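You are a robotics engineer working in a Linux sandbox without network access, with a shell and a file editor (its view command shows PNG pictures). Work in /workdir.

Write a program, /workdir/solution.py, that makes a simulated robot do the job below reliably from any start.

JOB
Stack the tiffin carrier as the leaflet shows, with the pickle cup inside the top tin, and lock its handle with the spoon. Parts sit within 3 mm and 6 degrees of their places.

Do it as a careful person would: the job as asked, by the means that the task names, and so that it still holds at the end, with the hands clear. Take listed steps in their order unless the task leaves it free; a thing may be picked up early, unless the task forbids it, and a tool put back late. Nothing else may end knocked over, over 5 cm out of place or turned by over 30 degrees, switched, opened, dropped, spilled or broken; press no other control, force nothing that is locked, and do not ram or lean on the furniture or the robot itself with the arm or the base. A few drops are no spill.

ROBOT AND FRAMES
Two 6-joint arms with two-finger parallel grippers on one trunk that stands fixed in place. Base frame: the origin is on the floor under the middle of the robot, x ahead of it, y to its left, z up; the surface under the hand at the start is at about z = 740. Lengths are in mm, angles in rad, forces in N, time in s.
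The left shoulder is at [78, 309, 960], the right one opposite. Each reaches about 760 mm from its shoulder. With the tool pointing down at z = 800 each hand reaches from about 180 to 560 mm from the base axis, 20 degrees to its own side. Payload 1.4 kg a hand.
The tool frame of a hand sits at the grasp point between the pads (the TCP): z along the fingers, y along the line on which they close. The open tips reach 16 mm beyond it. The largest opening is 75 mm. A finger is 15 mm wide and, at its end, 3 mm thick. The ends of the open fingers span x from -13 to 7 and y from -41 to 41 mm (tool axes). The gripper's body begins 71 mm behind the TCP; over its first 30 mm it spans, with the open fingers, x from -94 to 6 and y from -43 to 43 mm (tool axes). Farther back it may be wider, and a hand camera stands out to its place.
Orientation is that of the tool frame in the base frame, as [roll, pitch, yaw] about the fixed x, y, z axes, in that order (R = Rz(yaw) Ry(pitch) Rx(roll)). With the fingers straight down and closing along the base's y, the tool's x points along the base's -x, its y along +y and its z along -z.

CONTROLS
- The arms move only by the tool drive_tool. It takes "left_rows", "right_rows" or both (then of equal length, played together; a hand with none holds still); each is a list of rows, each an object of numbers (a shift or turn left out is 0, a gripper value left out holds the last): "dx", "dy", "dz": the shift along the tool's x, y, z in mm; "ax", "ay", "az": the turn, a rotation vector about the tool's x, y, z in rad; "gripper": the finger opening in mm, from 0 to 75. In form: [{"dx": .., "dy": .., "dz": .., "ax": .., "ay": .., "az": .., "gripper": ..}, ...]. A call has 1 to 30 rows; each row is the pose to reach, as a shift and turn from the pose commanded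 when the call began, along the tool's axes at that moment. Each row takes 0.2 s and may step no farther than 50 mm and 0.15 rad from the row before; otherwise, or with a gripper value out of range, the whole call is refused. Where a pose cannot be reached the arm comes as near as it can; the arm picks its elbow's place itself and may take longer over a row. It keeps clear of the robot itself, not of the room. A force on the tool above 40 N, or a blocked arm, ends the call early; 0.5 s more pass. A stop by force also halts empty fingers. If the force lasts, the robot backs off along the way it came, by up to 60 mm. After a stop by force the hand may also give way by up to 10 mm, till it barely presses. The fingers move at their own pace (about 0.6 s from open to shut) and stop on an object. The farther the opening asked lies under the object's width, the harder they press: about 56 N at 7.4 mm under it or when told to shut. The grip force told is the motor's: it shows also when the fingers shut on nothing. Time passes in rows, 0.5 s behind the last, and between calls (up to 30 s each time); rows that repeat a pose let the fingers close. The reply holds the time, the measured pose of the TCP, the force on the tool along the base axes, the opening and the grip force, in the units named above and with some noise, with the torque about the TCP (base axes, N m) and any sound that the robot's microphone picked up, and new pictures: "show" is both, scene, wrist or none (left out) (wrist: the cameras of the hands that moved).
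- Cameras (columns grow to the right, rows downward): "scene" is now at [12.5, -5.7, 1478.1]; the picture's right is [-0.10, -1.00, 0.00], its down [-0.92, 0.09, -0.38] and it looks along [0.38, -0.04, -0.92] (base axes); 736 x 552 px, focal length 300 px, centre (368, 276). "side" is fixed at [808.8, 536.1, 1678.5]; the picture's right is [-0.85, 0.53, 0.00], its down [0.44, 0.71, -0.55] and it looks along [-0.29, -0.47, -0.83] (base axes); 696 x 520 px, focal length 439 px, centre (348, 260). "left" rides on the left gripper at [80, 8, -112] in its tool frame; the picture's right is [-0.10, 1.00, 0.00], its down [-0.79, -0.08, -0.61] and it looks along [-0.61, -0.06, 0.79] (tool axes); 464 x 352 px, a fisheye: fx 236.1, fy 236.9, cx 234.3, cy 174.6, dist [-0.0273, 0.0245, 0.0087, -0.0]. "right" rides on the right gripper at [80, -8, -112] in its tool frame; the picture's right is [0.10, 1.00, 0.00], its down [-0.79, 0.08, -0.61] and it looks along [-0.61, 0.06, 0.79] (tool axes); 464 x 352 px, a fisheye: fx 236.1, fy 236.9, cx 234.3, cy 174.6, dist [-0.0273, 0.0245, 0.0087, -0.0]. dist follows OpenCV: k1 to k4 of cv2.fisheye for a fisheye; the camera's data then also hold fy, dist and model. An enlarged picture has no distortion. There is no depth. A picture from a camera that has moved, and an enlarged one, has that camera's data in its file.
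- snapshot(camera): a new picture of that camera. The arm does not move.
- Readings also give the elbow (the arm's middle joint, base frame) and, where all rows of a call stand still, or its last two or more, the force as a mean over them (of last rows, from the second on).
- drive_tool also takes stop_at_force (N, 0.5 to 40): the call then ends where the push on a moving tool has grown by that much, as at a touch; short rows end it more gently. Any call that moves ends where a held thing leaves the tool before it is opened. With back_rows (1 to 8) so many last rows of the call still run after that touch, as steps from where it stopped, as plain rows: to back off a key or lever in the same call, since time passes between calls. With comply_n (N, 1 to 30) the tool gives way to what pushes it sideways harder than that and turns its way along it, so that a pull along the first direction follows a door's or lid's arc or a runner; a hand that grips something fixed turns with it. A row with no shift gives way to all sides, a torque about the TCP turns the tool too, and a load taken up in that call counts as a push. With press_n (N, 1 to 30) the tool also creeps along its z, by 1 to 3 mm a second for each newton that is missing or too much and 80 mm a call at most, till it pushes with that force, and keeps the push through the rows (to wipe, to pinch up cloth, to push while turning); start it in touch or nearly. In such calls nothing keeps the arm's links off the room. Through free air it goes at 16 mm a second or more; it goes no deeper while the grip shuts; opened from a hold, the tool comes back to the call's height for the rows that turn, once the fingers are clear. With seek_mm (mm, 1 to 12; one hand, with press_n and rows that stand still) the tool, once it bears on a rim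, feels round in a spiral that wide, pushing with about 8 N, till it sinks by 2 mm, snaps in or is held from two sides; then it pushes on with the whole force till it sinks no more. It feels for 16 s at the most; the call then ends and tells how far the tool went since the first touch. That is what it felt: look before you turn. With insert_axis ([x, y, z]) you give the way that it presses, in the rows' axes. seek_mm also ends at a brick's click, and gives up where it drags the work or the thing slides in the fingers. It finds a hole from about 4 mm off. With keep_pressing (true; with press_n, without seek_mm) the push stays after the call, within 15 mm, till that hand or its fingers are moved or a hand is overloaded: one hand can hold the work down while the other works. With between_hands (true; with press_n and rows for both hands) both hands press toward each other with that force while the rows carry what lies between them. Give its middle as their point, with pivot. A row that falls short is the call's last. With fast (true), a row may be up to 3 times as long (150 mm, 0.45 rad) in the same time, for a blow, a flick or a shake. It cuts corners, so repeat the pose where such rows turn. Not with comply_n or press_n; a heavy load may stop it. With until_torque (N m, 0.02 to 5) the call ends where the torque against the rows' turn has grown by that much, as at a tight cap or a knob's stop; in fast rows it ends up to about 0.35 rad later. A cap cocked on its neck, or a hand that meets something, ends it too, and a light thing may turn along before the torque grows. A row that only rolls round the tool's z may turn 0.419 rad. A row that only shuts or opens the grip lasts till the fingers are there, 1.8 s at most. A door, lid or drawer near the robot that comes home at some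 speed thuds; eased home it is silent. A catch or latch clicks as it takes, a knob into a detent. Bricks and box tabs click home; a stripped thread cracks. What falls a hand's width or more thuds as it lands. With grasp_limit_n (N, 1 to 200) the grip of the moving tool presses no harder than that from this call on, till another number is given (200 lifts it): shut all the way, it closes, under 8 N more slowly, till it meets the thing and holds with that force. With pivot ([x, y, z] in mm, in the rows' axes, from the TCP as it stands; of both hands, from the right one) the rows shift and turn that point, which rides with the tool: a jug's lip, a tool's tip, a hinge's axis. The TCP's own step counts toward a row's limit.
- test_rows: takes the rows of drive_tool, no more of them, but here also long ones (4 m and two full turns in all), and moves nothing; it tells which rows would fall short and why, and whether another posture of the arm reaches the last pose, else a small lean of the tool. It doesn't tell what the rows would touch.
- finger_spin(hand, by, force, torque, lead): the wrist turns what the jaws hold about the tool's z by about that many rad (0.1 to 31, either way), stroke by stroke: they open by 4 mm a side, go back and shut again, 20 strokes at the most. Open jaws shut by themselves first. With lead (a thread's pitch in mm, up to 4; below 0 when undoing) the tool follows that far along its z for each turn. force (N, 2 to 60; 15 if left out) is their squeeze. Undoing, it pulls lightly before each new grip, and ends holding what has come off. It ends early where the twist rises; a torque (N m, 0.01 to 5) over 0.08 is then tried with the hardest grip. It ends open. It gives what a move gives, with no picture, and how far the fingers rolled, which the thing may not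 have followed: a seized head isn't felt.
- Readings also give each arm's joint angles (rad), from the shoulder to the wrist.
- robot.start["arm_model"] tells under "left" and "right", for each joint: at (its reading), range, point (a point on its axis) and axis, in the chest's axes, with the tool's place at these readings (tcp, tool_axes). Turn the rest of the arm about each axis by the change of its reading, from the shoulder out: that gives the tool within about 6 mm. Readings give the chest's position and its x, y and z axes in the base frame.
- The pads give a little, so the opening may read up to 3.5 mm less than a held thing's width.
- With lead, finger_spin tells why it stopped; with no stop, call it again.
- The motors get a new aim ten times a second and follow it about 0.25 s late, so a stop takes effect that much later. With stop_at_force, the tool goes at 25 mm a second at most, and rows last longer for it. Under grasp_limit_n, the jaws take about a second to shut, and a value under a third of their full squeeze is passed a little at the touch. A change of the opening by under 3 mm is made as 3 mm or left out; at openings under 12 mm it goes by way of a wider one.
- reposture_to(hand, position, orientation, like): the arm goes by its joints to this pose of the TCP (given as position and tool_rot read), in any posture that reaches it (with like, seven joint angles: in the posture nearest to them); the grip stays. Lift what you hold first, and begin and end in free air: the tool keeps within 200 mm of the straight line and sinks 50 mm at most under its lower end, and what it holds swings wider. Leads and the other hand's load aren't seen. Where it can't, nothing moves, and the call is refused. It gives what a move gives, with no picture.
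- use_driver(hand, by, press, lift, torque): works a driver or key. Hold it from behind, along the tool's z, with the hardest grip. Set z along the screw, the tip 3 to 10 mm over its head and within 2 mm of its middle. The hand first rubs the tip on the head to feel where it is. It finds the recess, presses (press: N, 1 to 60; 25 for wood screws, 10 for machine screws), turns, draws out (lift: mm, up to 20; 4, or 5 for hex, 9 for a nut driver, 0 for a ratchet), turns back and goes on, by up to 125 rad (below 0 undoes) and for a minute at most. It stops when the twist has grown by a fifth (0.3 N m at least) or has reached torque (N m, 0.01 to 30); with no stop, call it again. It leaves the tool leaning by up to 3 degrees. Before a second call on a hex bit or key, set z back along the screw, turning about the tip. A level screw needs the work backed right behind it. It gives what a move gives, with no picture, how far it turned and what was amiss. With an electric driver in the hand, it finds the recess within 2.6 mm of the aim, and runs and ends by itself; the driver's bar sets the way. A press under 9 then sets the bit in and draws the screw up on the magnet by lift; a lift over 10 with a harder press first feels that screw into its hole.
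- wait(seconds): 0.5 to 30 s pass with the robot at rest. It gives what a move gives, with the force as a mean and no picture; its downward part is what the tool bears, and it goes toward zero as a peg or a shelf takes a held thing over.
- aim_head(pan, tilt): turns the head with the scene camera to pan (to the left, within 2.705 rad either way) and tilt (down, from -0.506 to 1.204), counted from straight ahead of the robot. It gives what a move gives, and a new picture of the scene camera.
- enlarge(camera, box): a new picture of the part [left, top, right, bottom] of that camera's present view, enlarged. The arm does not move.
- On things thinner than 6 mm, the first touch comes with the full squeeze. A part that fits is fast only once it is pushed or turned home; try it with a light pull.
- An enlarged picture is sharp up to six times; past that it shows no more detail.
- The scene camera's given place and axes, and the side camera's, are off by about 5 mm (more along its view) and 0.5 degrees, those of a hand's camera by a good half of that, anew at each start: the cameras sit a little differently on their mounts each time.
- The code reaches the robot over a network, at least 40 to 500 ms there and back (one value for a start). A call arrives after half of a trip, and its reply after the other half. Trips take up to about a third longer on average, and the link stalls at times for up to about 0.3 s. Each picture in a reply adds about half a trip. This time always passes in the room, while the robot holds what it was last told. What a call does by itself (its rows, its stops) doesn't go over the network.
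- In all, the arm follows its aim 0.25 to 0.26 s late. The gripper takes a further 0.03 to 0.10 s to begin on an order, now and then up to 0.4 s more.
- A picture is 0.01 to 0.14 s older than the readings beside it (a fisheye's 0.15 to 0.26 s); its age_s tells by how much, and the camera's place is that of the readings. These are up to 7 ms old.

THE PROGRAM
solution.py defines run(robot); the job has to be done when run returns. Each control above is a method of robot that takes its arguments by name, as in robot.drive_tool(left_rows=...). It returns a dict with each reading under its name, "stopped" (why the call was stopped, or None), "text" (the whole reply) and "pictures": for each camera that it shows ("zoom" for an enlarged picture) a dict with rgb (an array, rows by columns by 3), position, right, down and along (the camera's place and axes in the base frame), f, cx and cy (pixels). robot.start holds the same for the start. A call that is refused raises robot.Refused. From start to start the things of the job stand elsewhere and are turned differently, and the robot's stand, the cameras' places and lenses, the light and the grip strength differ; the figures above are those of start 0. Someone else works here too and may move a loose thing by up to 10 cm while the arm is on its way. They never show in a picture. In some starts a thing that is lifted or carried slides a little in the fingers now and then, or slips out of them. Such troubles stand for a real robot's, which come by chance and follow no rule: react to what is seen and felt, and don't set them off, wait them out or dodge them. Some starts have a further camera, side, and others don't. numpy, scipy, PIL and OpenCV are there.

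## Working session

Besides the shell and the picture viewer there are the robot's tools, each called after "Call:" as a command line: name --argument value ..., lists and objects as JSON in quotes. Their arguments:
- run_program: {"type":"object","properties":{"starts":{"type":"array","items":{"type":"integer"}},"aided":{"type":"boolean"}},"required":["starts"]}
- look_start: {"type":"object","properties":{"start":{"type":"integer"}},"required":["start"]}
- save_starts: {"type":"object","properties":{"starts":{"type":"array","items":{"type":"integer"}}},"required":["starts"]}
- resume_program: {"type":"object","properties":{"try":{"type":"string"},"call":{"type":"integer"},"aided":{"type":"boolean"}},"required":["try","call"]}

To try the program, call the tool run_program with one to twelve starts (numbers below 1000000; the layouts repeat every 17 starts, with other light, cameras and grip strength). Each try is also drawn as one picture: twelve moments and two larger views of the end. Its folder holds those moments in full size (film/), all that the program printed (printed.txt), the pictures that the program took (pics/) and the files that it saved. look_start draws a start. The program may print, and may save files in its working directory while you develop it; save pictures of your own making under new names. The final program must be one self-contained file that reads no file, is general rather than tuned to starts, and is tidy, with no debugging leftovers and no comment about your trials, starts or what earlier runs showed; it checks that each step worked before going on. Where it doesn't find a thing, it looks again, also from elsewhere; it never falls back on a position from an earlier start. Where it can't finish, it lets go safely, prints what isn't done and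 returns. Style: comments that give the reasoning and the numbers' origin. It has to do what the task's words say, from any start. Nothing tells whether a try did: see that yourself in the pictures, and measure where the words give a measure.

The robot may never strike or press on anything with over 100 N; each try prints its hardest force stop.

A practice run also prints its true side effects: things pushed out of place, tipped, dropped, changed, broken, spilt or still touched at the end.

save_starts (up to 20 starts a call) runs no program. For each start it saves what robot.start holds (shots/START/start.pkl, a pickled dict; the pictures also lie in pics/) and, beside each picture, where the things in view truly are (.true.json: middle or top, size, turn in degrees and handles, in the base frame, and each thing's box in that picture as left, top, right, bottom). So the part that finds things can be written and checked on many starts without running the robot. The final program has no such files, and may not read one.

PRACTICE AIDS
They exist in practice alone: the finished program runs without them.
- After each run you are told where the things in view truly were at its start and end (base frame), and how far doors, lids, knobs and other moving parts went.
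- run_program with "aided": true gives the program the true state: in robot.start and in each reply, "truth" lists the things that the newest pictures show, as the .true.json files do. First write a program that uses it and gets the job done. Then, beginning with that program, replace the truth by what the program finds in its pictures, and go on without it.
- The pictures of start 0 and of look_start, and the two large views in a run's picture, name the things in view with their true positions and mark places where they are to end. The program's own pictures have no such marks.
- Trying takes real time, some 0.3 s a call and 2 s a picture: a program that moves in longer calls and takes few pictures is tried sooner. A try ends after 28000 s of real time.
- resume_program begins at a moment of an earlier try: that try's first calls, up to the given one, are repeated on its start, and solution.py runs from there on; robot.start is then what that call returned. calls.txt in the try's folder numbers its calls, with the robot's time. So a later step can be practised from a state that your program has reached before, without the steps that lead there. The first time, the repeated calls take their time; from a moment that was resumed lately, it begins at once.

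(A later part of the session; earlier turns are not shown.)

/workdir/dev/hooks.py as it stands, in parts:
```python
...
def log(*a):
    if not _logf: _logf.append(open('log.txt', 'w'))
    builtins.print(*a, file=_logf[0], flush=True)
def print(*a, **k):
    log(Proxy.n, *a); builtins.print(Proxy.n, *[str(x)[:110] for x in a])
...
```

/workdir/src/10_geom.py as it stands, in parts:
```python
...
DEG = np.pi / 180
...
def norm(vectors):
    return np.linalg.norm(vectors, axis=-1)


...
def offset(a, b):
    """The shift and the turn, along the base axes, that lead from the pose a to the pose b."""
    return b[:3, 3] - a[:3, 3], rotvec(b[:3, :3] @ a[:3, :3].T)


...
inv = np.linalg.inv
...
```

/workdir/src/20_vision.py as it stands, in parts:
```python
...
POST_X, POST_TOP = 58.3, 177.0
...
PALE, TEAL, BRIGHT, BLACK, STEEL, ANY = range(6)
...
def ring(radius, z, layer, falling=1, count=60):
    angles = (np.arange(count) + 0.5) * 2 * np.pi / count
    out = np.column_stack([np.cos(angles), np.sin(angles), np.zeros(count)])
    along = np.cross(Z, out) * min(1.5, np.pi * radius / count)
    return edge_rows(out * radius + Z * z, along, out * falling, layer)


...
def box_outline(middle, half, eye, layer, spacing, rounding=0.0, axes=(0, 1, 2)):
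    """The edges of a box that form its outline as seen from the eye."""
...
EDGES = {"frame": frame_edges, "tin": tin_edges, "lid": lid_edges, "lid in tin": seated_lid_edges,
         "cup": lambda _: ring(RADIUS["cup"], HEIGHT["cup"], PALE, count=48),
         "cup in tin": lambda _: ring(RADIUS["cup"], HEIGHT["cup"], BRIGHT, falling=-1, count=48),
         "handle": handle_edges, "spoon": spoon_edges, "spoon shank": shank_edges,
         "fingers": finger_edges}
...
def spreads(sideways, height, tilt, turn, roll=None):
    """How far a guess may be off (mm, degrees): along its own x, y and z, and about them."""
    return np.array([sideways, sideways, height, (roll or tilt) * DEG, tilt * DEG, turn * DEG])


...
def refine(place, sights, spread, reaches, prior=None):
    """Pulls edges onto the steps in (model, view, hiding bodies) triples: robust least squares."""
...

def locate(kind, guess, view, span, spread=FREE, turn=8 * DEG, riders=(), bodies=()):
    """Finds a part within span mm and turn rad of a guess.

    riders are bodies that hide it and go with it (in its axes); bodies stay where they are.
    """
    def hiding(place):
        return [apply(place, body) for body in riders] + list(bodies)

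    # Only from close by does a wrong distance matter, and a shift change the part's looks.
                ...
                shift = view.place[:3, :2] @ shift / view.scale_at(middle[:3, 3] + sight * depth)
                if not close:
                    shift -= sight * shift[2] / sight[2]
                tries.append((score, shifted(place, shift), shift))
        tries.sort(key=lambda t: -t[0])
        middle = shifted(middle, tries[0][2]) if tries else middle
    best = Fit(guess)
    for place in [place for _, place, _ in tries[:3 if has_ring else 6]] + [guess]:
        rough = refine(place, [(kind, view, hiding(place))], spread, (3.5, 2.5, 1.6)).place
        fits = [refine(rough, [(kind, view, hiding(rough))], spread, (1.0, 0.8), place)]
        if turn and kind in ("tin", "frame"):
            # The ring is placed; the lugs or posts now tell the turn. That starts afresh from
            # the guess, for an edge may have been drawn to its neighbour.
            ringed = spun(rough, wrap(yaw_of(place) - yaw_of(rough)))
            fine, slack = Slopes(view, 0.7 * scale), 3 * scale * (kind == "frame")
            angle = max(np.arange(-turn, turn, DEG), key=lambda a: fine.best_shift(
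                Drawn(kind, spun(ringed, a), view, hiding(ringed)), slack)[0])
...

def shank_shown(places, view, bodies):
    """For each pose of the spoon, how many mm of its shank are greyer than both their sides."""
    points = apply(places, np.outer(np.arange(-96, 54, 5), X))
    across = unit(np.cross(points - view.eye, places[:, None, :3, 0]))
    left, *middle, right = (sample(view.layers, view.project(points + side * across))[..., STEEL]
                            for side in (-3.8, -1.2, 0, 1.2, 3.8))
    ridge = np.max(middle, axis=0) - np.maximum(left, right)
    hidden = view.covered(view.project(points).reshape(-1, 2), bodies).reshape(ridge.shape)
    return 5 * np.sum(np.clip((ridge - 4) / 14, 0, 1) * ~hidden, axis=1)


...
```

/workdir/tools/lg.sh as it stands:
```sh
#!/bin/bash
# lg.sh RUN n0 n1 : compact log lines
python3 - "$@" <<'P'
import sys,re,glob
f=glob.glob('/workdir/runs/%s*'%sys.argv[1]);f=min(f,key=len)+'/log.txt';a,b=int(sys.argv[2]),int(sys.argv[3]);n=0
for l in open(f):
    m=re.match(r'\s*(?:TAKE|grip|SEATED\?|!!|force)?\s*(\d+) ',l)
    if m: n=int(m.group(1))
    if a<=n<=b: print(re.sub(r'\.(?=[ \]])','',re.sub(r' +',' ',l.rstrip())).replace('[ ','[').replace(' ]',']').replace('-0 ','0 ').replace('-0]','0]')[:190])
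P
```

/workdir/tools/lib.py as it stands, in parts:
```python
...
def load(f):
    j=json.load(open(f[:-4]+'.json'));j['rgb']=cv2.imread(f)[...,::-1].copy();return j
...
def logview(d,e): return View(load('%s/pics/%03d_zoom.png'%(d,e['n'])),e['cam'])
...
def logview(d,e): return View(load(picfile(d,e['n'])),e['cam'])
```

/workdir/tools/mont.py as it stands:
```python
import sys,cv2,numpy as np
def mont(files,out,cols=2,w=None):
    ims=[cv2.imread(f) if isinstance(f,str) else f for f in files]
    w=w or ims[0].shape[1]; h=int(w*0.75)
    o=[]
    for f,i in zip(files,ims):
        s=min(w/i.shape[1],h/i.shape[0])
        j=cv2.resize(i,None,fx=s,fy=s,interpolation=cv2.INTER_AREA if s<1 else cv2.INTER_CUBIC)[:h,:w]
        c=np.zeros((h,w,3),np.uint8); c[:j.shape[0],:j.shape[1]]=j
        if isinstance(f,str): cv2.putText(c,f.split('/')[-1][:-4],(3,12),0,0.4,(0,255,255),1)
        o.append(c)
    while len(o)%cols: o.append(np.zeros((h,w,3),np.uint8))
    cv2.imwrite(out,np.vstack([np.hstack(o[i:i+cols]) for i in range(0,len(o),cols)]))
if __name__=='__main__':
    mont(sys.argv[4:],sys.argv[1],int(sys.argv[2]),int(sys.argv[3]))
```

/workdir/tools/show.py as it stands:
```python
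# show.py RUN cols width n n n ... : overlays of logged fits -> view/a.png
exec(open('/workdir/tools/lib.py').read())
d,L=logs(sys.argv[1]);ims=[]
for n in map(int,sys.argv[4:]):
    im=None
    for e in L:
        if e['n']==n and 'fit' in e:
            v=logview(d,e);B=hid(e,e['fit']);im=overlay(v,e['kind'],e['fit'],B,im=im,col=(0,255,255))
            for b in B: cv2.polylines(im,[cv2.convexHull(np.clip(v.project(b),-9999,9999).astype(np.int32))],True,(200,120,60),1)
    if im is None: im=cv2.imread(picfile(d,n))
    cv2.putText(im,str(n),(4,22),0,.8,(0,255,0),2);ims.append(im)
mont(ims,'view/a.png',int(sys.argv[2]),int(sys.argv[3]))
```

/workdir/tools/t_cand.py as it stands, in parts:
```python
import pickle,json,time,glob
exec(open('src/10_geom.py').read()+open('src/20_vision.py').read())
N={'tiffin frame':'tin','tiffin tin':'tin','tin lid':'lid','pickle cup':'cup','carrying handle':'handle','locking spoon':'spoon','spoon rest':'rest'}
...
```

```bash
cd /workdir && echo "-- 36"; tools/lg.sh 039_start36 48 64 | cut -c1-150; echo "-- 41"; tools/lg.sh 039_start41 50 72 | cut -c1-150; echo "-- 40";  tools/lg.sh 039_start40 109 131 | cut -c1-150; echo "-- 47"; tools/lg.sh 039_start47 111 127 | cut -c1-150
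```

```text
-- 36
 48 examine frame 0.94/0.71 [474.8 187.7 740.1] t0.0 y-86 d[0 0 0.1] r[0 0 0] F[0 1 -1] T 471 187 740 y94 t0
 49 examine tin 0.44/0.44 [445.4 177.1 749.8] t6.6 y-106 d[-29.4 -10.6 4.7] r[-3.7 5.5 -20.1] F[0 1 -1] T 488 340 740 y-166 t0
 50 examine tin 0.11/0.11 [467.6 184 754.6] t1.2 y-108 d[-7.2 -3.7 -12.4] r[-1 -0.6 -21.6] F[0 1 -1] T 488 340 740 y-166 t0
TAKE 51 t=75 frame left [474.8 187.7 740.1] -> [340 -50 740] lean 20 cost 0.2 -90
 grip 52 24 -> 24.3 shift [0 0 0] skew [0 0 0] sag [0 0 0 0 0 0] F [0.2 0.5 -0.7]
 54 sight_part frame 0.25/0.22 [479.7 225.1 717.6] t0.6 y-89 d[4.9 37.4 -22.5] r[-0.6 0.1 -2.4] F[-3 1 0] T 482 114 740 y93 t0
54 Trying again: the frame isn't where it was
 56 examine frame 0.15/0.12 [449.5 195.2 740] t0.1 y-77 d[-25.3 7.5 0] r[0.1 0 9.2] F[2 1 2] T 482 114 740 y93 t0
 58 examine frame 0.91/0.71 [485.8 114.4 739.9] t0.0 y-87 d[-0.2 -1.6 -0.1] r[0 0 -87] F[2 1 2] T 482 114 740 y93 t0
 59 examine tin 0.43/0.43 [465.7 110.9 735.6] t5.8 y-106 d[-20.1 -3.5 -9.4] r[1.4 5.6 -19.2] F[2 1 2] T 490 -44 740 y91 t0
 60 examine tin 0.06/0.06 [489 118.1 767.5] t1.2 y-95 d[3.2 3.7 0.6] r[1.2 -0.1 -8.3] F[2 1 2] T 490 -44 740 y91 t0
TAKE 61 t=92 frame left [485.8 114.4 739.9] -> [340 -50 740] lean 30 cost 0.5 -90
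 63 sight_part frame 0.79/0.79 [477.5 114.8 736.2] t1.2 y-88 d[-8.3 0.4 -3.7] r[0.4 1.2 -1] F[-2 2 -2] T 482 114 740 y93 t0
-- 41
 50 examine frame 0.86/0.69 [567.3 99.4 739.9] t0.1 y-85 d[-0.4 -0.1 -0.1] r[0 -0.1 1.4] F[0 2 -2] T 567 101 740 y-84 t0
 51 examine tin 0.10/0.10 [545.4 101.7 743.2] t2.9 y-101 d[-21.9 2.3 -1.7] r[2.7 1.2 -16.2] F[0 2 -2] T 556 -68 740 y23 t0
 52 examine tin 0.10/0.10 [555 107.4 767.7] t6.3 y-85 d[-12.3 8 0.8] r[6.3 0.4 -0.1] F[0 2 -2] T 529 279 740 y-52 t0
TAKE 53 t=78 frame left [567.3 99.4 739.9] -> [400 0 740] lean 30 cost 0.6 -90
 grip 54 24 -> 23.6 shift [0 0 0] skew [0 0 0] sag [0 0 0 0 0 0] F [-0.3 -0.5 -1.1]
 56 sight_part frame 0.50/0.50 [562.3 106.8 723.4] t1.3 y-83 d[-5 7.5 -16.5] r[-0.7 1.3 1.9] F[-4 3 -1] T 567 101 740 y-84 t0
56 Trying again: the frame isn't where it was
 58 examine frame 0.87/0.69 [567.4 99.3 739.8] t0.1 y-85 d[0.1 -0.1 -0.1] r[0 0 0.1] F[2 0 0] T 567 101 740 y-84 t0
 59 examine tin 0.11/0.11 [557.8 104.9 732] t5.1 y-104 d[-9.6 5.6 -12.8] r[4.5 -2.3 -19.6] F[2 0 0] T 556 -68 740 y23 t0
 60 examine tin 0.08/0.08 [557.9 107.3 764.2] t5.6 y-86 d[-9.5 8 -2.7] r[5.6 0.2 -0.9] F[2 0 0] T 529 279 740 y-52 t0
TAKE 61 t=93 frame left [567.4 99.3 739.8] -> [400 0 740] lean 40 cost 1.4 -90
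 63 sight_part frame 0.49/0.43 [564.8 105.8 720] t1.1 y-83 d[-2.7 6.5 -19.8] r[-1.1 0.6 2.4] F[-1 1 -1] T 567 101 740 y-84 t0
63 Trying again: the frame isn't where it was
 65 examine frame 0.86/0.69 [567.4 99.3 739.7] t0.1 y-85 d[0 0 -0.1] r[0 0 0] F[0 0 0] T 567 101 740 y-84 t0
 66 examine tin 0.12/0.12 [550.1 103.8 738.7] t4.3 y-78 d[-17.4 4.4 -6.1] r[4.3 -0.1 6.4] F[0 0 0] T 556 -68 740 y23 t0
 67 examine tin 0.10/0.10 [555.3 107.5 767.3] t6.4 y-86 d[-12.2 8.1 0.6] r[6.4 0.2 -1.5] F[0 0 0] T 529 279 740 y-52 t0
TAKE 68 t=106 frame left [567.4 99.3 739.7] -> [400 0 740] lean 30 cost 2.1 -90
 70 sight_part frame 0.79/0.79 [558.9 107.6 729.8] t2.9 y-82 d[-8.6 8.3 -10] r[0.5 3 3.2] F[-4 2 -2] T 567 101 740 y-84 t0
-- 40
 109 examine spoon 0.28/0.28 [787.6 -605.8 744.5] t1.0 y-88 d[2.5 -6.5 0] r[0 0 2.1] F[1 1 -1] T 196 1 761 y-105 t15
TAKE 109 t=154 tin left [430.8 381 740] -> [380.4 -2.1 745] lean 40 cost 4.0 [1.4 -1]
 grip 110 22 -> 22.1 shift [-0.7 0.6 -0.3] skew [0.1 -1.4 -0.1] sag [-0.1 -0.4 -0.7 -0.1 0.1 0.7] F [0 1 0.4]
 112 sight_part tin 0.98/0.98 [428.6 366.1 740.9] t4.9 y-48 d[-2.2 -14.8 0.9] r[-3.1 3.8 -1.1] F[-5 -4 0] T 432 379 740 y-48 t0
 117 sight_part tin 0.97/0.39 [492.7 428.4 741.7] t0.8 y-46 d[61.9 47.4 1.7] r[0.7 -0.3 0.4] F[2 1 0] T 496 423 740 y-48 t0
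117 Trying again: the tin isn't where it was
 120 examine frame 0.95/0.74 [380.5 -2.1 739.9] t0.1 y-89 d[0 0 0] r[0 0 0] F[1 1 0] T 379 -4 740 y91 t0
 121 examine tin 0.71/0.71 [349.5 -2.2 762.7] t0.0 y-106 d[-31 -0.2 17.8] r[0 -0.1 -17] F[1 1 0] T 474 192 740 y-100 t0
 122 examine tin 0.05/0.05 [384.1 -4.1 765] t1.8 y-76 d[3.7 -2 -2] r[1.8 -0.5 13] F[1 1 0] T 474 192 740 y-100 t0
 124 examine tin 0.85/0.85 [495.3 424.6 739.9] t0.0 y-49 d[0.3 -0.4 -0.1] r[0 0 -48.5] F[1 1 0] T 496 423 740 y-48 t0
 125 examine spoon 0.28/0.28 [593.2 -46.1 744.5] t1.0 y-91 d[-1.7 -2.2 0] r[0 0 -0.7] F[1 1 0] T 196 1 761 y-105 t15
 126 examine spoon 0.30/0.30 [687.3 409.5 744.5] t1.0 y-159 d[-2.8 2.4 0] r[0 0 -1.9] F[1 1 0] T 196 1 761 y-105 t15
 127 examine spoon 0.18/0.18 [538.7 -190 744.5] t1.0 y61 d[-19.3 13.5 0] r[0 0 -3.6] F[1 1 0] T 196 1 761 y-105 t15
 128 examine spoon 0.28/0.28 [787.6 -605.8 744.5] t1.0 y-88 d[2.5 -6.5 0] r[0 0 2.1] F[1 1 0] T 196 1 761 y-105 t15
TAKE 128 t=184 tin left [495.3 424.6 739.9] -> [380.5 -2.1 744.9] lean 20 cost 5.1 [2.1 -1]
 130 sight_part tin 0.97/0.91 [493.1 412.1 736.1] t4.1 y-47 d[-2.2 -12.5 -3.9] r[-2.1 3.5 1.2] F[-4 -1 0] T 496 423 740 y-48 t0
-- 47
 111 examine spoon 0.29/0.29 [332.4 711.4 744.5] t1.0 y-180 d[-7.8 -30 0] r[0 0 0.5] F[0 2 -1] T 188 3 761 y-93 t15
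TAKE 111 t=138 tin right [449.5 -165 740] -> [369.6 0.2 745] lean 40 cost 2.9 [1.7 1]
 113 sight_part tin 0.31/0.30 [490.7 -152 746.2] t2.1 y5 d[41.2 13 6.2] r[-1.2 -1.7 -5.1] F[-1 0 1] T 523 -139 740 y-172 t0
113 Trying again: the tin isn't where it was
 116 examine frame 0.94/0.73 [369.6 0.2 739.9] t0.1 y-91 d[0 0 -0.1] r[0 0 0] F[0 2 -1] T 369 5 740 y-91 t0
 117 examine tin 0.40/0.40 [357.3 0.3 727.4] t10.1 y-111 d[-12.3 0.1 -17.5] r[-1.9 9.9 -20.3] F[0 2 -1] T 453 188 740 y-91 t0
 118 examine tin 0.17/0.17 [354.2 5.1 764.9] t5.1 y-85 d[-15.4 4.9 -2] r[2.4 -4.6 6.3] F[0 2 -1] T 453 188 740 y-91 t0
 120 examine tin 0.94/0.94 [521.3 -144.2 739.9] t0.0 y8 d[-0.7 0.8 -0.1] r[0 0 7.9] F[0 2 -1] T 523 -139 740 y-172 t0
 121 examine spoon 0.13/0.13 [275.1 -686.5 744.5] t1.0 y-177 d[-0.7 -0.9 0] r[0 0 0.2] F[0 2 -1] T 188 3 761 y-93 t15
 122 examine spoon 0.21/0.21 [570.8 189.7 744.5] t1.0 y-96 d[-2.7 -2.4 0] r[0 0 -1] F[0 2 -1] T 188 3 761 y-93 t15
 123 examine spoon 0.29/0.29 [643.4 82.7 744.5] t1.0 y-7 d[-3.8 -5 0] r[0 0 -2] F[0 2 -1] T 188 3 761 y-93 t15
 124 examine spoon 0.17/0.17 [422.8 247.4 744.5] t1.0 y97 d[-3.4 3.1 0] r[0 0 -0.7] F[0 2 -1] T 188 3 761 y-93 t15
TAKE 124 t=155 tin right [521.3 -144.2 739.9] -> [369.6 0.2 744.9] lean 30 cost 3.3 [1.6 1]
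 126 sight_part tin 0.97/0.97 [524 -136.2 736.9] t1.2 y8 d[2.6 8.1 -3] r[0.7 0.9 0.1] F[-4 0 0] T 523 -139 740 y-172 t0
```

```bash
cd /workdir && python3 tools/show.py 039_start41 3 400 56 63 70 && cp view/a.png view/b.png && python3 tools/show.py 039_start8 3 400 84 91 93 && python3 tools/mont.py view/c.png 1 1200 view/b.png view/a.png; cat tools/refit.py
```

```text
# refit.py RUN:n ... : old fit (yellow) and new fit (green) -> view/a.png
exec(open('/workdir/tools/lib.py').read())
ims=[]
for a in sys.argv[1:]:
    r,n=a.split(':');d,L=logs(r);e=[e for e in L if e['n']==int(n) and 'fit' in e][0];v=logview(d,e)
    f=locate(e['kind'],e['guess'],v,*e['a'],**e['k']);im=overlay(v,e['kind'],e['fit'],hid(e,e['fit']),col=(0,255,255));overlay(v,e['kind'],f.place,hid(e,f.place),im=im);ims.append(im)
    x,y=offset(e['guess'],f.place);print(a,'%.2f/%.2f'%(f.share,f.seen),x,y/DEG)
mont(ims,'view/a.png',min(len(ims),5),340 if len(ims)>3 else 480)
```

View /workdir/view/c.png

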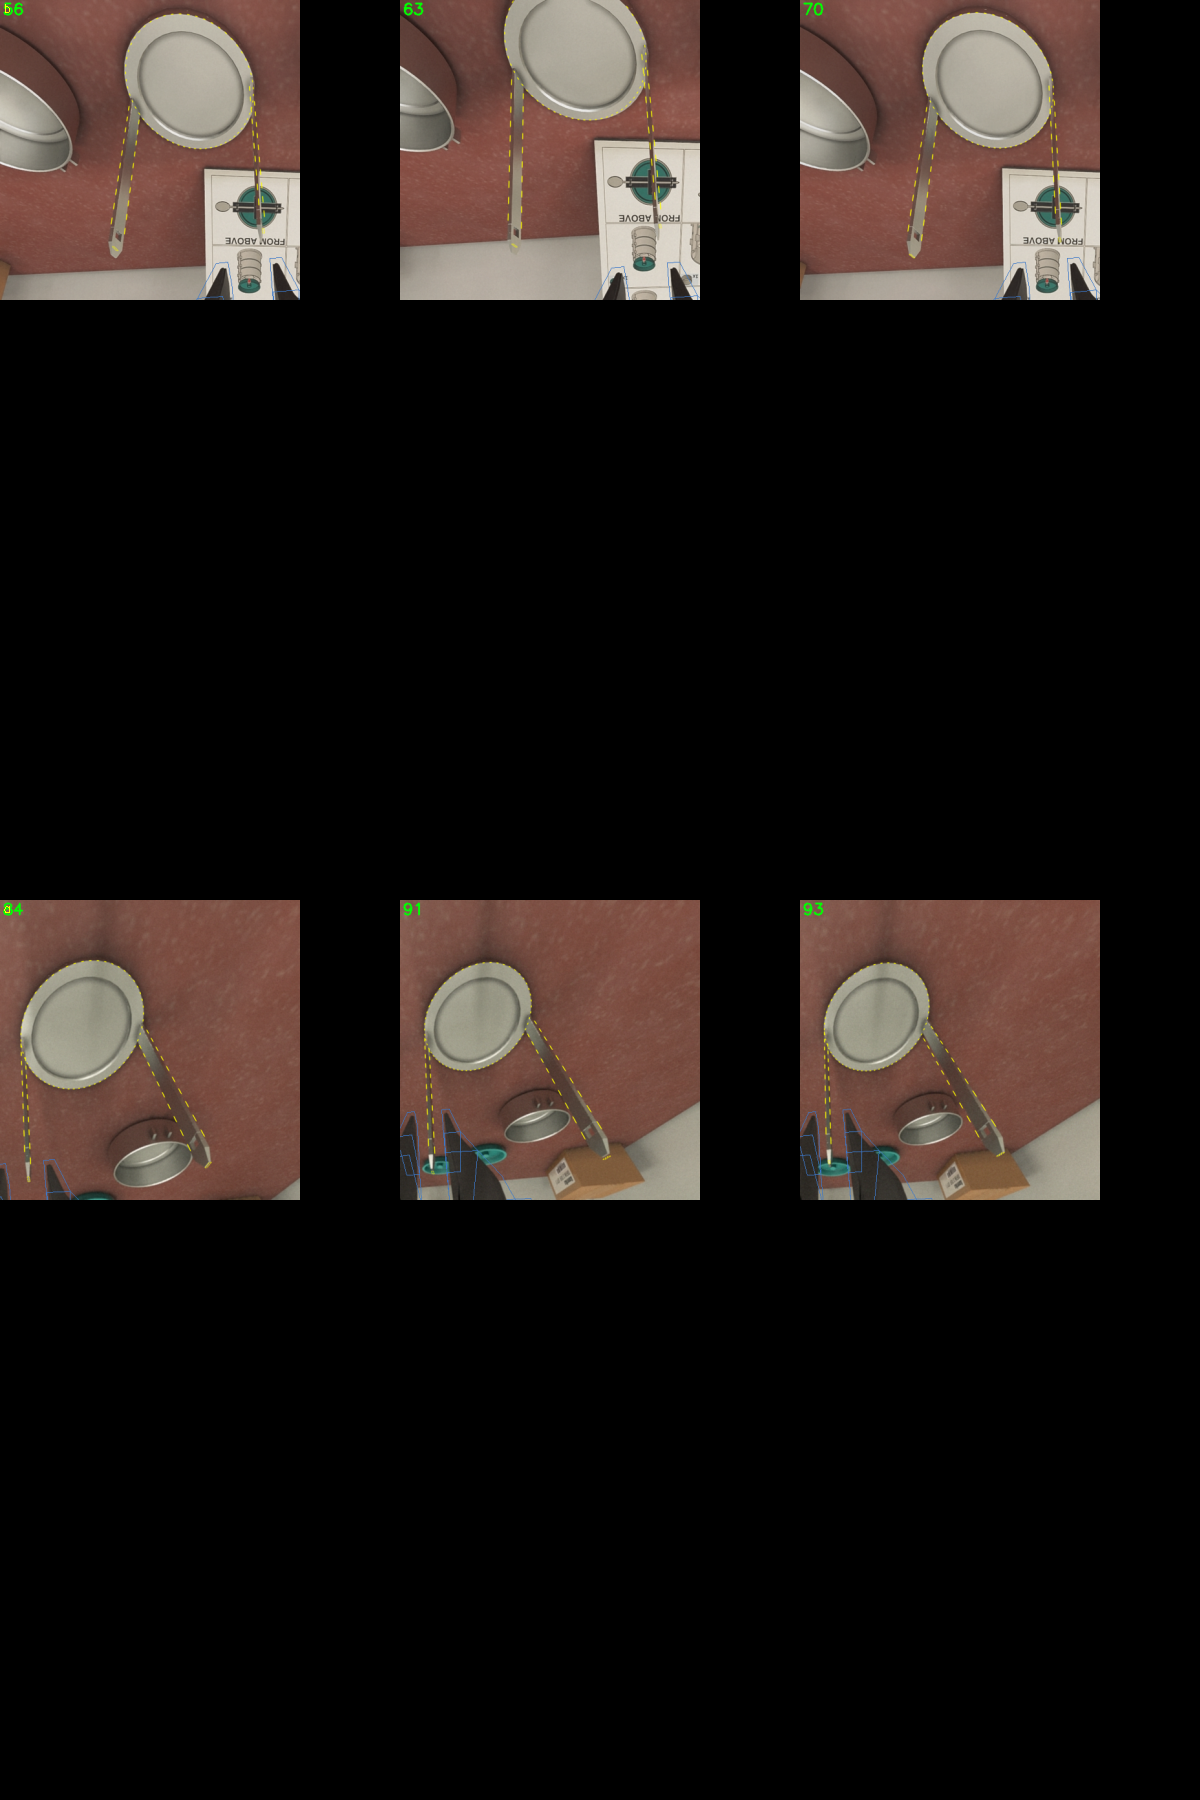

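```bash
cd /workdir && cat tools/sub.py; nproc; cat > tools/t_frame.py <<'E'
# t_frame.py : frame sightings from the wrist, with present code
import os;os.environ['OMP_NUM_THREADS']=os.environ['OPENBLAS_NUM_THREADS']='1'
exec(open('/workdir/tools/lib.py').read())
if len(sys.argv)>1: exec(open(sys.argv[1]).read())
import multiprocessing,collections
cv2.setNumThreads(0)
J=[(d,e) for d in sorted(glob.glob('runs/03[69]_*')+glob.glob('runs/04*')) if os.path.exists(d+'/log.pkl') for e in pickle.load(open(d+'/log.pkl','rb')) if e['who'] in('sight_part',) and e['kind']=='frame' and e['share']>.3]
def one(i):
    d,e=J[i];t=time.process_time();f=locate(e['kind'],e['guess'],logview(d,e),*e['a'],**e['k']);return f.share,f.place,time.process_time()-t
R=multiprocessing.Pool().map(one,range(len(J)))
# skew of the tool implied by each fit should be constant within one approach
rows=collections.defaultdict(list);k=0
for (d,e),(s,p,t) in zip(J,R):
    if e['a'][0]>20: k+=1
    L=[x for x in pickle.load(open(d+'/log.pkl','rb')) if x['who']=='seen' and x['n']==e['n']]
    if not L: print(d,e['n'],'%.2f->%.2f'%(e['share'],s));continue
    was=e['fit']@inv(e['guess'])@L[0]['tool']
    o=[np.concatenate(offset(L[0]['reading'],e['guess']@inv(q)@was))/[1,1,1,DEG,DEG,DEG] for q in(e['fit'],p)]
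    rows[d,k].append((e['n'],e['share'],s,o))
E=[[],[]]
for key,v in rows.items():
    for j in(0,1):
        O=np.array([x[3][j] for x in v]);E[j]+=list(np.diff(O,axis=0))
    O=np.diff(np.array([x[3][1] for x in v]),axis=0)
    if len(O) and (norm(O[:,:3]).max()>3.5 or norm(O[:,3:]).max()>2): print(key[0],[x[0] for x in v],np.round([x[2] for x in v],2).tolist(),norm(O[:,:3]),norm(O[:,3:]))
for j in(0,1):
    O=np.array(E[j]);print('old new'.split()[j],len(O),'rms shift %.2f turn %.2f'%(np.sqrt(np.mean(norm(O[:,:3])**2)),np.sqrt(np.mean(norm(O[:,3:])**2))),'share %.3f'%np.mean([e['share'] for _,e in J] if j==0 else [r[0] for r in R]))
print('cpu %.2f'%np.mean([r[2] for r in R]))
E
time python3 tools/t_frame.py | cut -c1-200
```

```text
def sub(f,a,b):
    f='/workdir/'+f;s=open(f).read(); assert s.count(a)==1,(f,a,s.count(a)); open(f,'w').write(s.replace(a,b))
def cut(f,a,b,new):
    """replace from the start of a up to (not including) the start of b"""
    f='/workdir/'+f;s=open(f).read(); assert s.count(a)==1,(f,a,s.count(a)); i=s.index(a); j=s.index(b,i) if b else len(s); open(f,'w').write(s[:i]+new+s[j:])
2
runs/036_start1 59 0.47->0.86
runs/039_start41 56 0.50->0.50
runs/039_start41 63 0.49->0.49
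runs/036_start3 [55, 57, 62, 65, 70, 73] [0.82, 0.82, 0.68, 0.69, 0.69, 0.7] [1.4 1.6 0.8 4.3 4.7] [0.2 0.3 0.2 3.8 3.6]
runs/036_start8 [79, 81, 84, 87, 89, 91] [0.74, 0.78, 0.68, 0.71, 0.7, 0.71] [1.7 2.5 5.4 6.6 4.5] [1.2 1.8 3.  5.1 5.3]
runs/039_start35 [56, 59, 64, 66, 71, 76] [0.85, 0.85, 0.74, 0.72, 0.73, 0.72] [1.6 2.3 5.9 5.4 5.5] [0.1 0.5 4.5 4.5 4.4]
runs/039_start38 [60, 63, 66, 69] [0.56, 0.72, 0.86, 0.82] [7.7 1.1 0.3] [1.7 0.3 0.2]
runs/039_start8 [81, 84, 89, 91, 93, 95] [0.75, 0.76, 0.68, 0.7, 0.73, 0.7] [1.  5.5 5.2 4.7 4.4] [0.1 2.5 3.3 3.4 3.3]
old 100 rms shift 2.37 turn 1.56 share 0.744
new 100 rms shift 2.40 turn 1.45 share 0.753
cpu 0.25
real	0m18.751s
user	0m32.958s
sys	0m1.497s
```

```bash
cd /workdir && mkdir -p var && cat > var/v1.py <<'E'
import inspect
src=open('src/20_vision.py').read();src=src[src.index('def locate('):src.index('def shank_shown')]
EDGES['frame base']=lambda eye: ring(60,8,PALE)
src=src.replace('rough = refine(place, [(kind, view','rough = refine(place, [(kind+" base"*(kind=="frame"), view')
exec(src)
E
cat > var/v2.py <<'E'
_fe=frame_edges
def fe(eye):
    rows=[_fe(eye)]
    for x in (-POST_X,POST_X):
        for r in box_outline(np.array([x,0,171]),(1.5,7,6),eye,ANY,3.9,axes=(2,)):
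            k=(r[2]-165)/12; d=r[:2]-[x,0]; g=np.array([0.7/1.5-1,3/7-1])*d
            r[:2]+=g*k; r[3:5]=g*r[5]/12; rows.append(r[None])
    return np.vstack(rows)
EDGES['frame']=fe
E
cat var/v1.py var/v2.py > var/v3.py
for v in 1 2 3; do echo V$v; python3 tools/t_frame.py var/v$v.py | cut -c1-200; done
```

```text
V1
runs/036_start1 59 0.47->0.86
runs/039_start41 56 0.50->0.77
runs/039_start41 63 0.49->0.67
runs/036_start3 [55, 57, 62, 65, 70, 73] [0.82, 0.82, 0.69, 0.68, 0.69, 0.64] [1.4 1.6 0.9 0.5 3.8] [0.3 0.3 0.2 0.2 4.4]
runs/036_start3 [81, 84, 86, 91, 93, 95, 98] [0.71, 0.76, 0.79, 0.74, 0.68, 0.73, 0.7] [2.5 0.7 1.2 1.8 4.2 1.1] [0.6 0.6 0.7 2.6 3.4 0.5]
runs/036_start8 [79, 81, 84, 87, 89, 91] [0.74, 0.75, 0.61, 0.71, 0.69, 0.7] [0.5 4.1 4.8 6.5 4.4] [0.3 3.8 4.  5.1 5.2]
runs/039_start35 [56, 59, 64, 66, 71, 76] [0.85, 0.85, 0.74, 0.72, 0.73, 0.72] [1.6 2.2 5.8 5.4 5.5] [0.1 0.5 4.5 4.5 4.4]
runs/039_start8 [81, 84, 89, 91, 93, 95] [0.75, 0.75, 0.62, 0.7, 0.64, 0.69] [0.9 5.  4.2 0.9 1.7] [0.2 3.5 4.2 0.4 0.5]
old 100 rms shift 2.37 turn 1.56 share 0.744
new 100 rms shift 2.16 turn 1.50 share 0.757
cpu 0.24
V2
runs/036_start1 59 0.47->0.85
runs/039_start41 56 0.50->0.51
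runs/039_start41 63 0.49->0.48
runs/036_start1 [66, 68, 70, 75, 78] [0.48, 0.82, 0.8, 0.74, 0.76] [4.4 0.7 1.5 0.7] [3.8 0.2 0.6 0.1]
runs/036_start3 [81, 84, 86, 91, 93, 95, 98] [0.68, 0.76, 0.78, 0.75, 0.7, 0.73, 0.69] [1.4 0.3 0.9 3.7 6.2 0.7] [0.3 0.1 0.5 2.2 3.1 0.2]
runs/036_start7 [58, 60, 63, 68, 72, 74] [0.69, 0.66, 0.66, 0.67, 0.68, 0.67] [3.9 3.1 0.5 1.8 0.7] [0.6 0.7 0.1 0.5 0.3]
runs/036_start8 [79, 81, 84, 87, 89, 91] [0.77, 0.77, 0.7, 0.72, 0.7, 0.67] [0.4 2.3 5.4 5.  1.4] [0.5 1.5 2.8 2.8 1.6]
runs/039_start35 [56, 59, 64, 66, 71, 76] [0.84, 0.82, 0.74, 0.72, 0.74, 0.72] [1.6 2.2 5.9 5.4 0.5] [0.2 0.6 4.5 4.5 0.1]
runs/039_start41 [70, 74, 76, 79, 83, 86] [0.51, 0.72, 0.74, 0.7, 0.7, 0.7] [12.2  1.1  2.6  1.6  1.8] [2.8 0.3 0.6 0.6 0.6]
runs/039_start46 [30, 33, 38, 41, 44, 47] [0.72, 0.74, 0.7, 0.7, 0.69, 0.69] [1.  1.2 0.9 3.5 4.4] [0.2 0.2 0.2 1.6 2.1]
runs/039_start8 [81, 84, 89, 91, 93, 95] [0.78, 0.77, 0.7, 0.71, 0.7, 0.71] [3.2 4.6 5.3 3.2 2.9] [1.1 1.9 3.2 2.4 2.3]
old 100 rms shift 2.37 turn 1.56 share 0.744
new 100 rms shift 2.48 turn 1.19 share 0.747
cpu 0.32
V3
runs/036_start1 59 0.47->0.85
runs/039_start41 56 0.50->0.77
runs/039_start41 63 0.49->0.70
runs/036_start8 [79, 81, 84, 87, 89, 91] [0.75, 0.76, 0.67, 0.72, 0.68, 0.61] [0.5 1.5 0.3 6.5 3.1] [0.3 0.6 0.2 5.1 2.2]
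runs/039_start35 [56, 59, 64, 66, 71, 76] [0.84, 0.82, 0.73, 0.72, 0.74, 0.71] [1.6 2.1 5.8 5.4 0.5] [0.2 0.5 4.5 4.5 0.1]
old 100 rms shift 2.37 turn 1.56 share 0.744
new 100 rms shift 1.76 turn 0.92 share 0.752
cpu 0.31
```

```bash
cd /workdir && cat > var/p.py <<'E'
_l=locate
def locate(kind,guess,view,span,spread,turn,**k):
    if span<20: spread,turn=spreads(10,6,TT,TT),0
    return _l(kind,guess,view,span,spread,turn,**k)
E
for t in 0.4 1.0; do (cat var/v1.py; echo TT=$t; cat var/p.py) > var/v4.py; echo V1+$t; python3 tools/t_frame.py var/v4.py | tail -n +4 | cut -c1-200; done; (cat var/v3.py; echo TT=0.7; cat var/p.py) > var/v4.py; echo V3+.7; python3 tools/t_frame.py var/v4.py | tail -n +4| cut -c1-200
```

```text
V1+0.4
runs/036_start1 [66, 68, 70, 75, 78] [0.83, 0.69, 0.79, 0.71, 0.75] [5.9 5.1 1.9 1.6] [4.7 4.7 0.1 0.6]
runs/036_start3 [55, 57, 62, 65, 70, 73] [0.82, 0.82, 0.7, 0.64, 0.69, 0.63] [1.4 1.5 3.9 3.5 3.1] [0.2 0.2 3.4 3.5 3.7]
runs/036_start3 [81, 84, 86, 91, 93, 95, 98] [0.71, 0.75, 0.76, 0.71, 0.68, 0.61, 0.6] [2.2 0.2 1.1 1.1 1.5 0.9] [0.2 0.1 0.3 0.8 2.6 0.5]
runs/036_start7 [58, 60, 63, 68, 72, 74] [0.71, 0.64, 0.65, 0.62, 0.61, 0.62] [3.1 3.  1.  2.8 2.3] [0.3 0.2 0.4 3.  2.5]
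runs/036_start8 [79, 81, 84, 87, 89, 91] [0.74, 0.74, 0.65, 0.58, 0.62, 0.61] [0.6 1.4 4.7 3.  6.4] [0.2 0.2 3.2 1.9 3.6]
runs/039_start35 [56, 59, 64, 66, 71, 76] [0.85, 0.85, 0.73, 0.71, 0.62, 0.71] [1.6 1.9 0.4 5.5 4.9] [0.1 0.3 0.2 4.4 4.5]
runs/039_start38 [60, 63, 66, 69] [0.86, 0.72, 0.86, 0.82] [4.8 3.7 0.3] [0.9 1.  0.2]
runs/039_start8 [81, 84, 89, 91, 93, 95] [0.75, 0.75, 0.66, 0.57, 0.66, 0.58] [1.  2.  4.4 6.2 6.9] [0.1 0.3 2.6 3.2 3.4]
old 100 rms shift 2.37 turn 1.56 share 0.744
new 100 rms shift 2.34 turn 1.45 share 0.743
cpu 0.11
V1+1.0
runs/036_start1 [66, 68, 70, 75, 78] [0.83, 0.69, 0.79, 0.72, 0.73] [6.1 5.2 1.8 1.2] [4.7 4.7 0.3 0.5]
runs/036_start3 [55, 57, 62, 65, 70, 73] [0.82, 0.82, 0.69, 0.64, 0.69, 0.64] [1.4 1.7 4.1 3.5 3.3] [0.2 0.3 3.4 3.5 4.1]
runs/036_start3 [81, 84, 86, 91, 93, 95, 98] [0.71, 0.75, 0.76, 0.71, 0.68, 0.62, 0.6] [2.3 0.2 1.3 1.5 1.5 0.6] [0.3 0.1 0.4 1.  2.6 0.3]
runs/036_start7 [58, 60, 63, 68, 72, 74] [0.71, 0.65, 0.65, 0.61, 0.6, 0.61] [3.  2.7 0.7 3.4 3.4] [0.4 0.1 0.4 3.2 3.1]
runs/036_start8 [79, 81, 84, 87, 89, 91] [0.74, 0.75, 0.6, 0.61, 0.62, 0.61] [0.5 1.1 3.2 2.2 5.8] [0.2 0.6 3.6 2.2 3.5]
runs/039_start35 [56, 59, 64, 66, 71, 76] [0.85, 0.85, 0.74, 0.71, 0.63, 0.71] [1.6 2.2 0.3 5.  4.5] [0.1 0.5 0.1 4.2 4.3]
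runs/039_start8 [81, 84, 89, 91, 93, 95] [0.75, 0.76, 0.61, 0.61, 0.64, 0.59] [1.1 1.4 4.1 5.  5.2] [0.1 0.6 3.3 3.2 3. ]
old 100 rms shift 2.37 turn 1.56 share 0.744
new 100 rms shift 2.15 turn 1.48 share 0.744
cpu 0.11
V3+.7
runs/036_start1 [66, 68, 70, 75, 78] [0.83, 0.67, 0.79, 0.72, 0.73] [5.8 5.2 1.8 1.2] [4.6 4.6 0.2 0.5]
runs/036_start3 [55, 57, 62, 65, 70, 73] [0.82, 0.82, 0.71, 0.64, 0.7, 0.65] [1.4 1.5 4.2 3.6 3.4] [0.2 0.3 3.5 3.7 4. ]
runs/036_start3 [81, 84, 86, 91, 93, 95, 98] [0.69, 0.75, 0.76, 0.73, 0.68, 0.62, 0.58] [1.4 0.2 0.5 0.9 1.8 0.9] [0.3 0.1 0.1 0.7 2.8 0.5]
runs/036_start7 [58, 60, 63, 68, 72, 74] [0.68, 0.66, 0.65, 0.65, 0.57, 0.65] [3.4 2.2 0.9 3.4 3.1] [0.3 0.3 0.4 3.4 3. ]
runs/036_start8 [79, 81, 84, 87, 89, 91] [0.75, 0.75, 0.68, 0.56, 0.61, 0.6] [0.6 1.4 4.3 2.8 6.4] [0.2 0.4 3.5 2.4 3.8]
runs/039_start35 [56, 59, 64, 66, 71, 76] [0.84, 0.82, 0.73, 0.71, 0.61, 0.71] [1.6 2.  0.3 5.3 4.8] [0.2 0.4 0.1 4.4 4.4]
runs/039_start8 [81, 84, 89, 91, 93, 95] [0.75, 0.75, 0.66, 0.57, 0.65, 0.59] [1.1 1.7 4.8 6.  6.4] [0.1 0.4 3.1 3.4 3.5]
old 100 rms shift 2.37 turn 1.56 share 0.744
new 100 rms shift 2.26 turn 1.50 share 0.738
cpu 0.14
```

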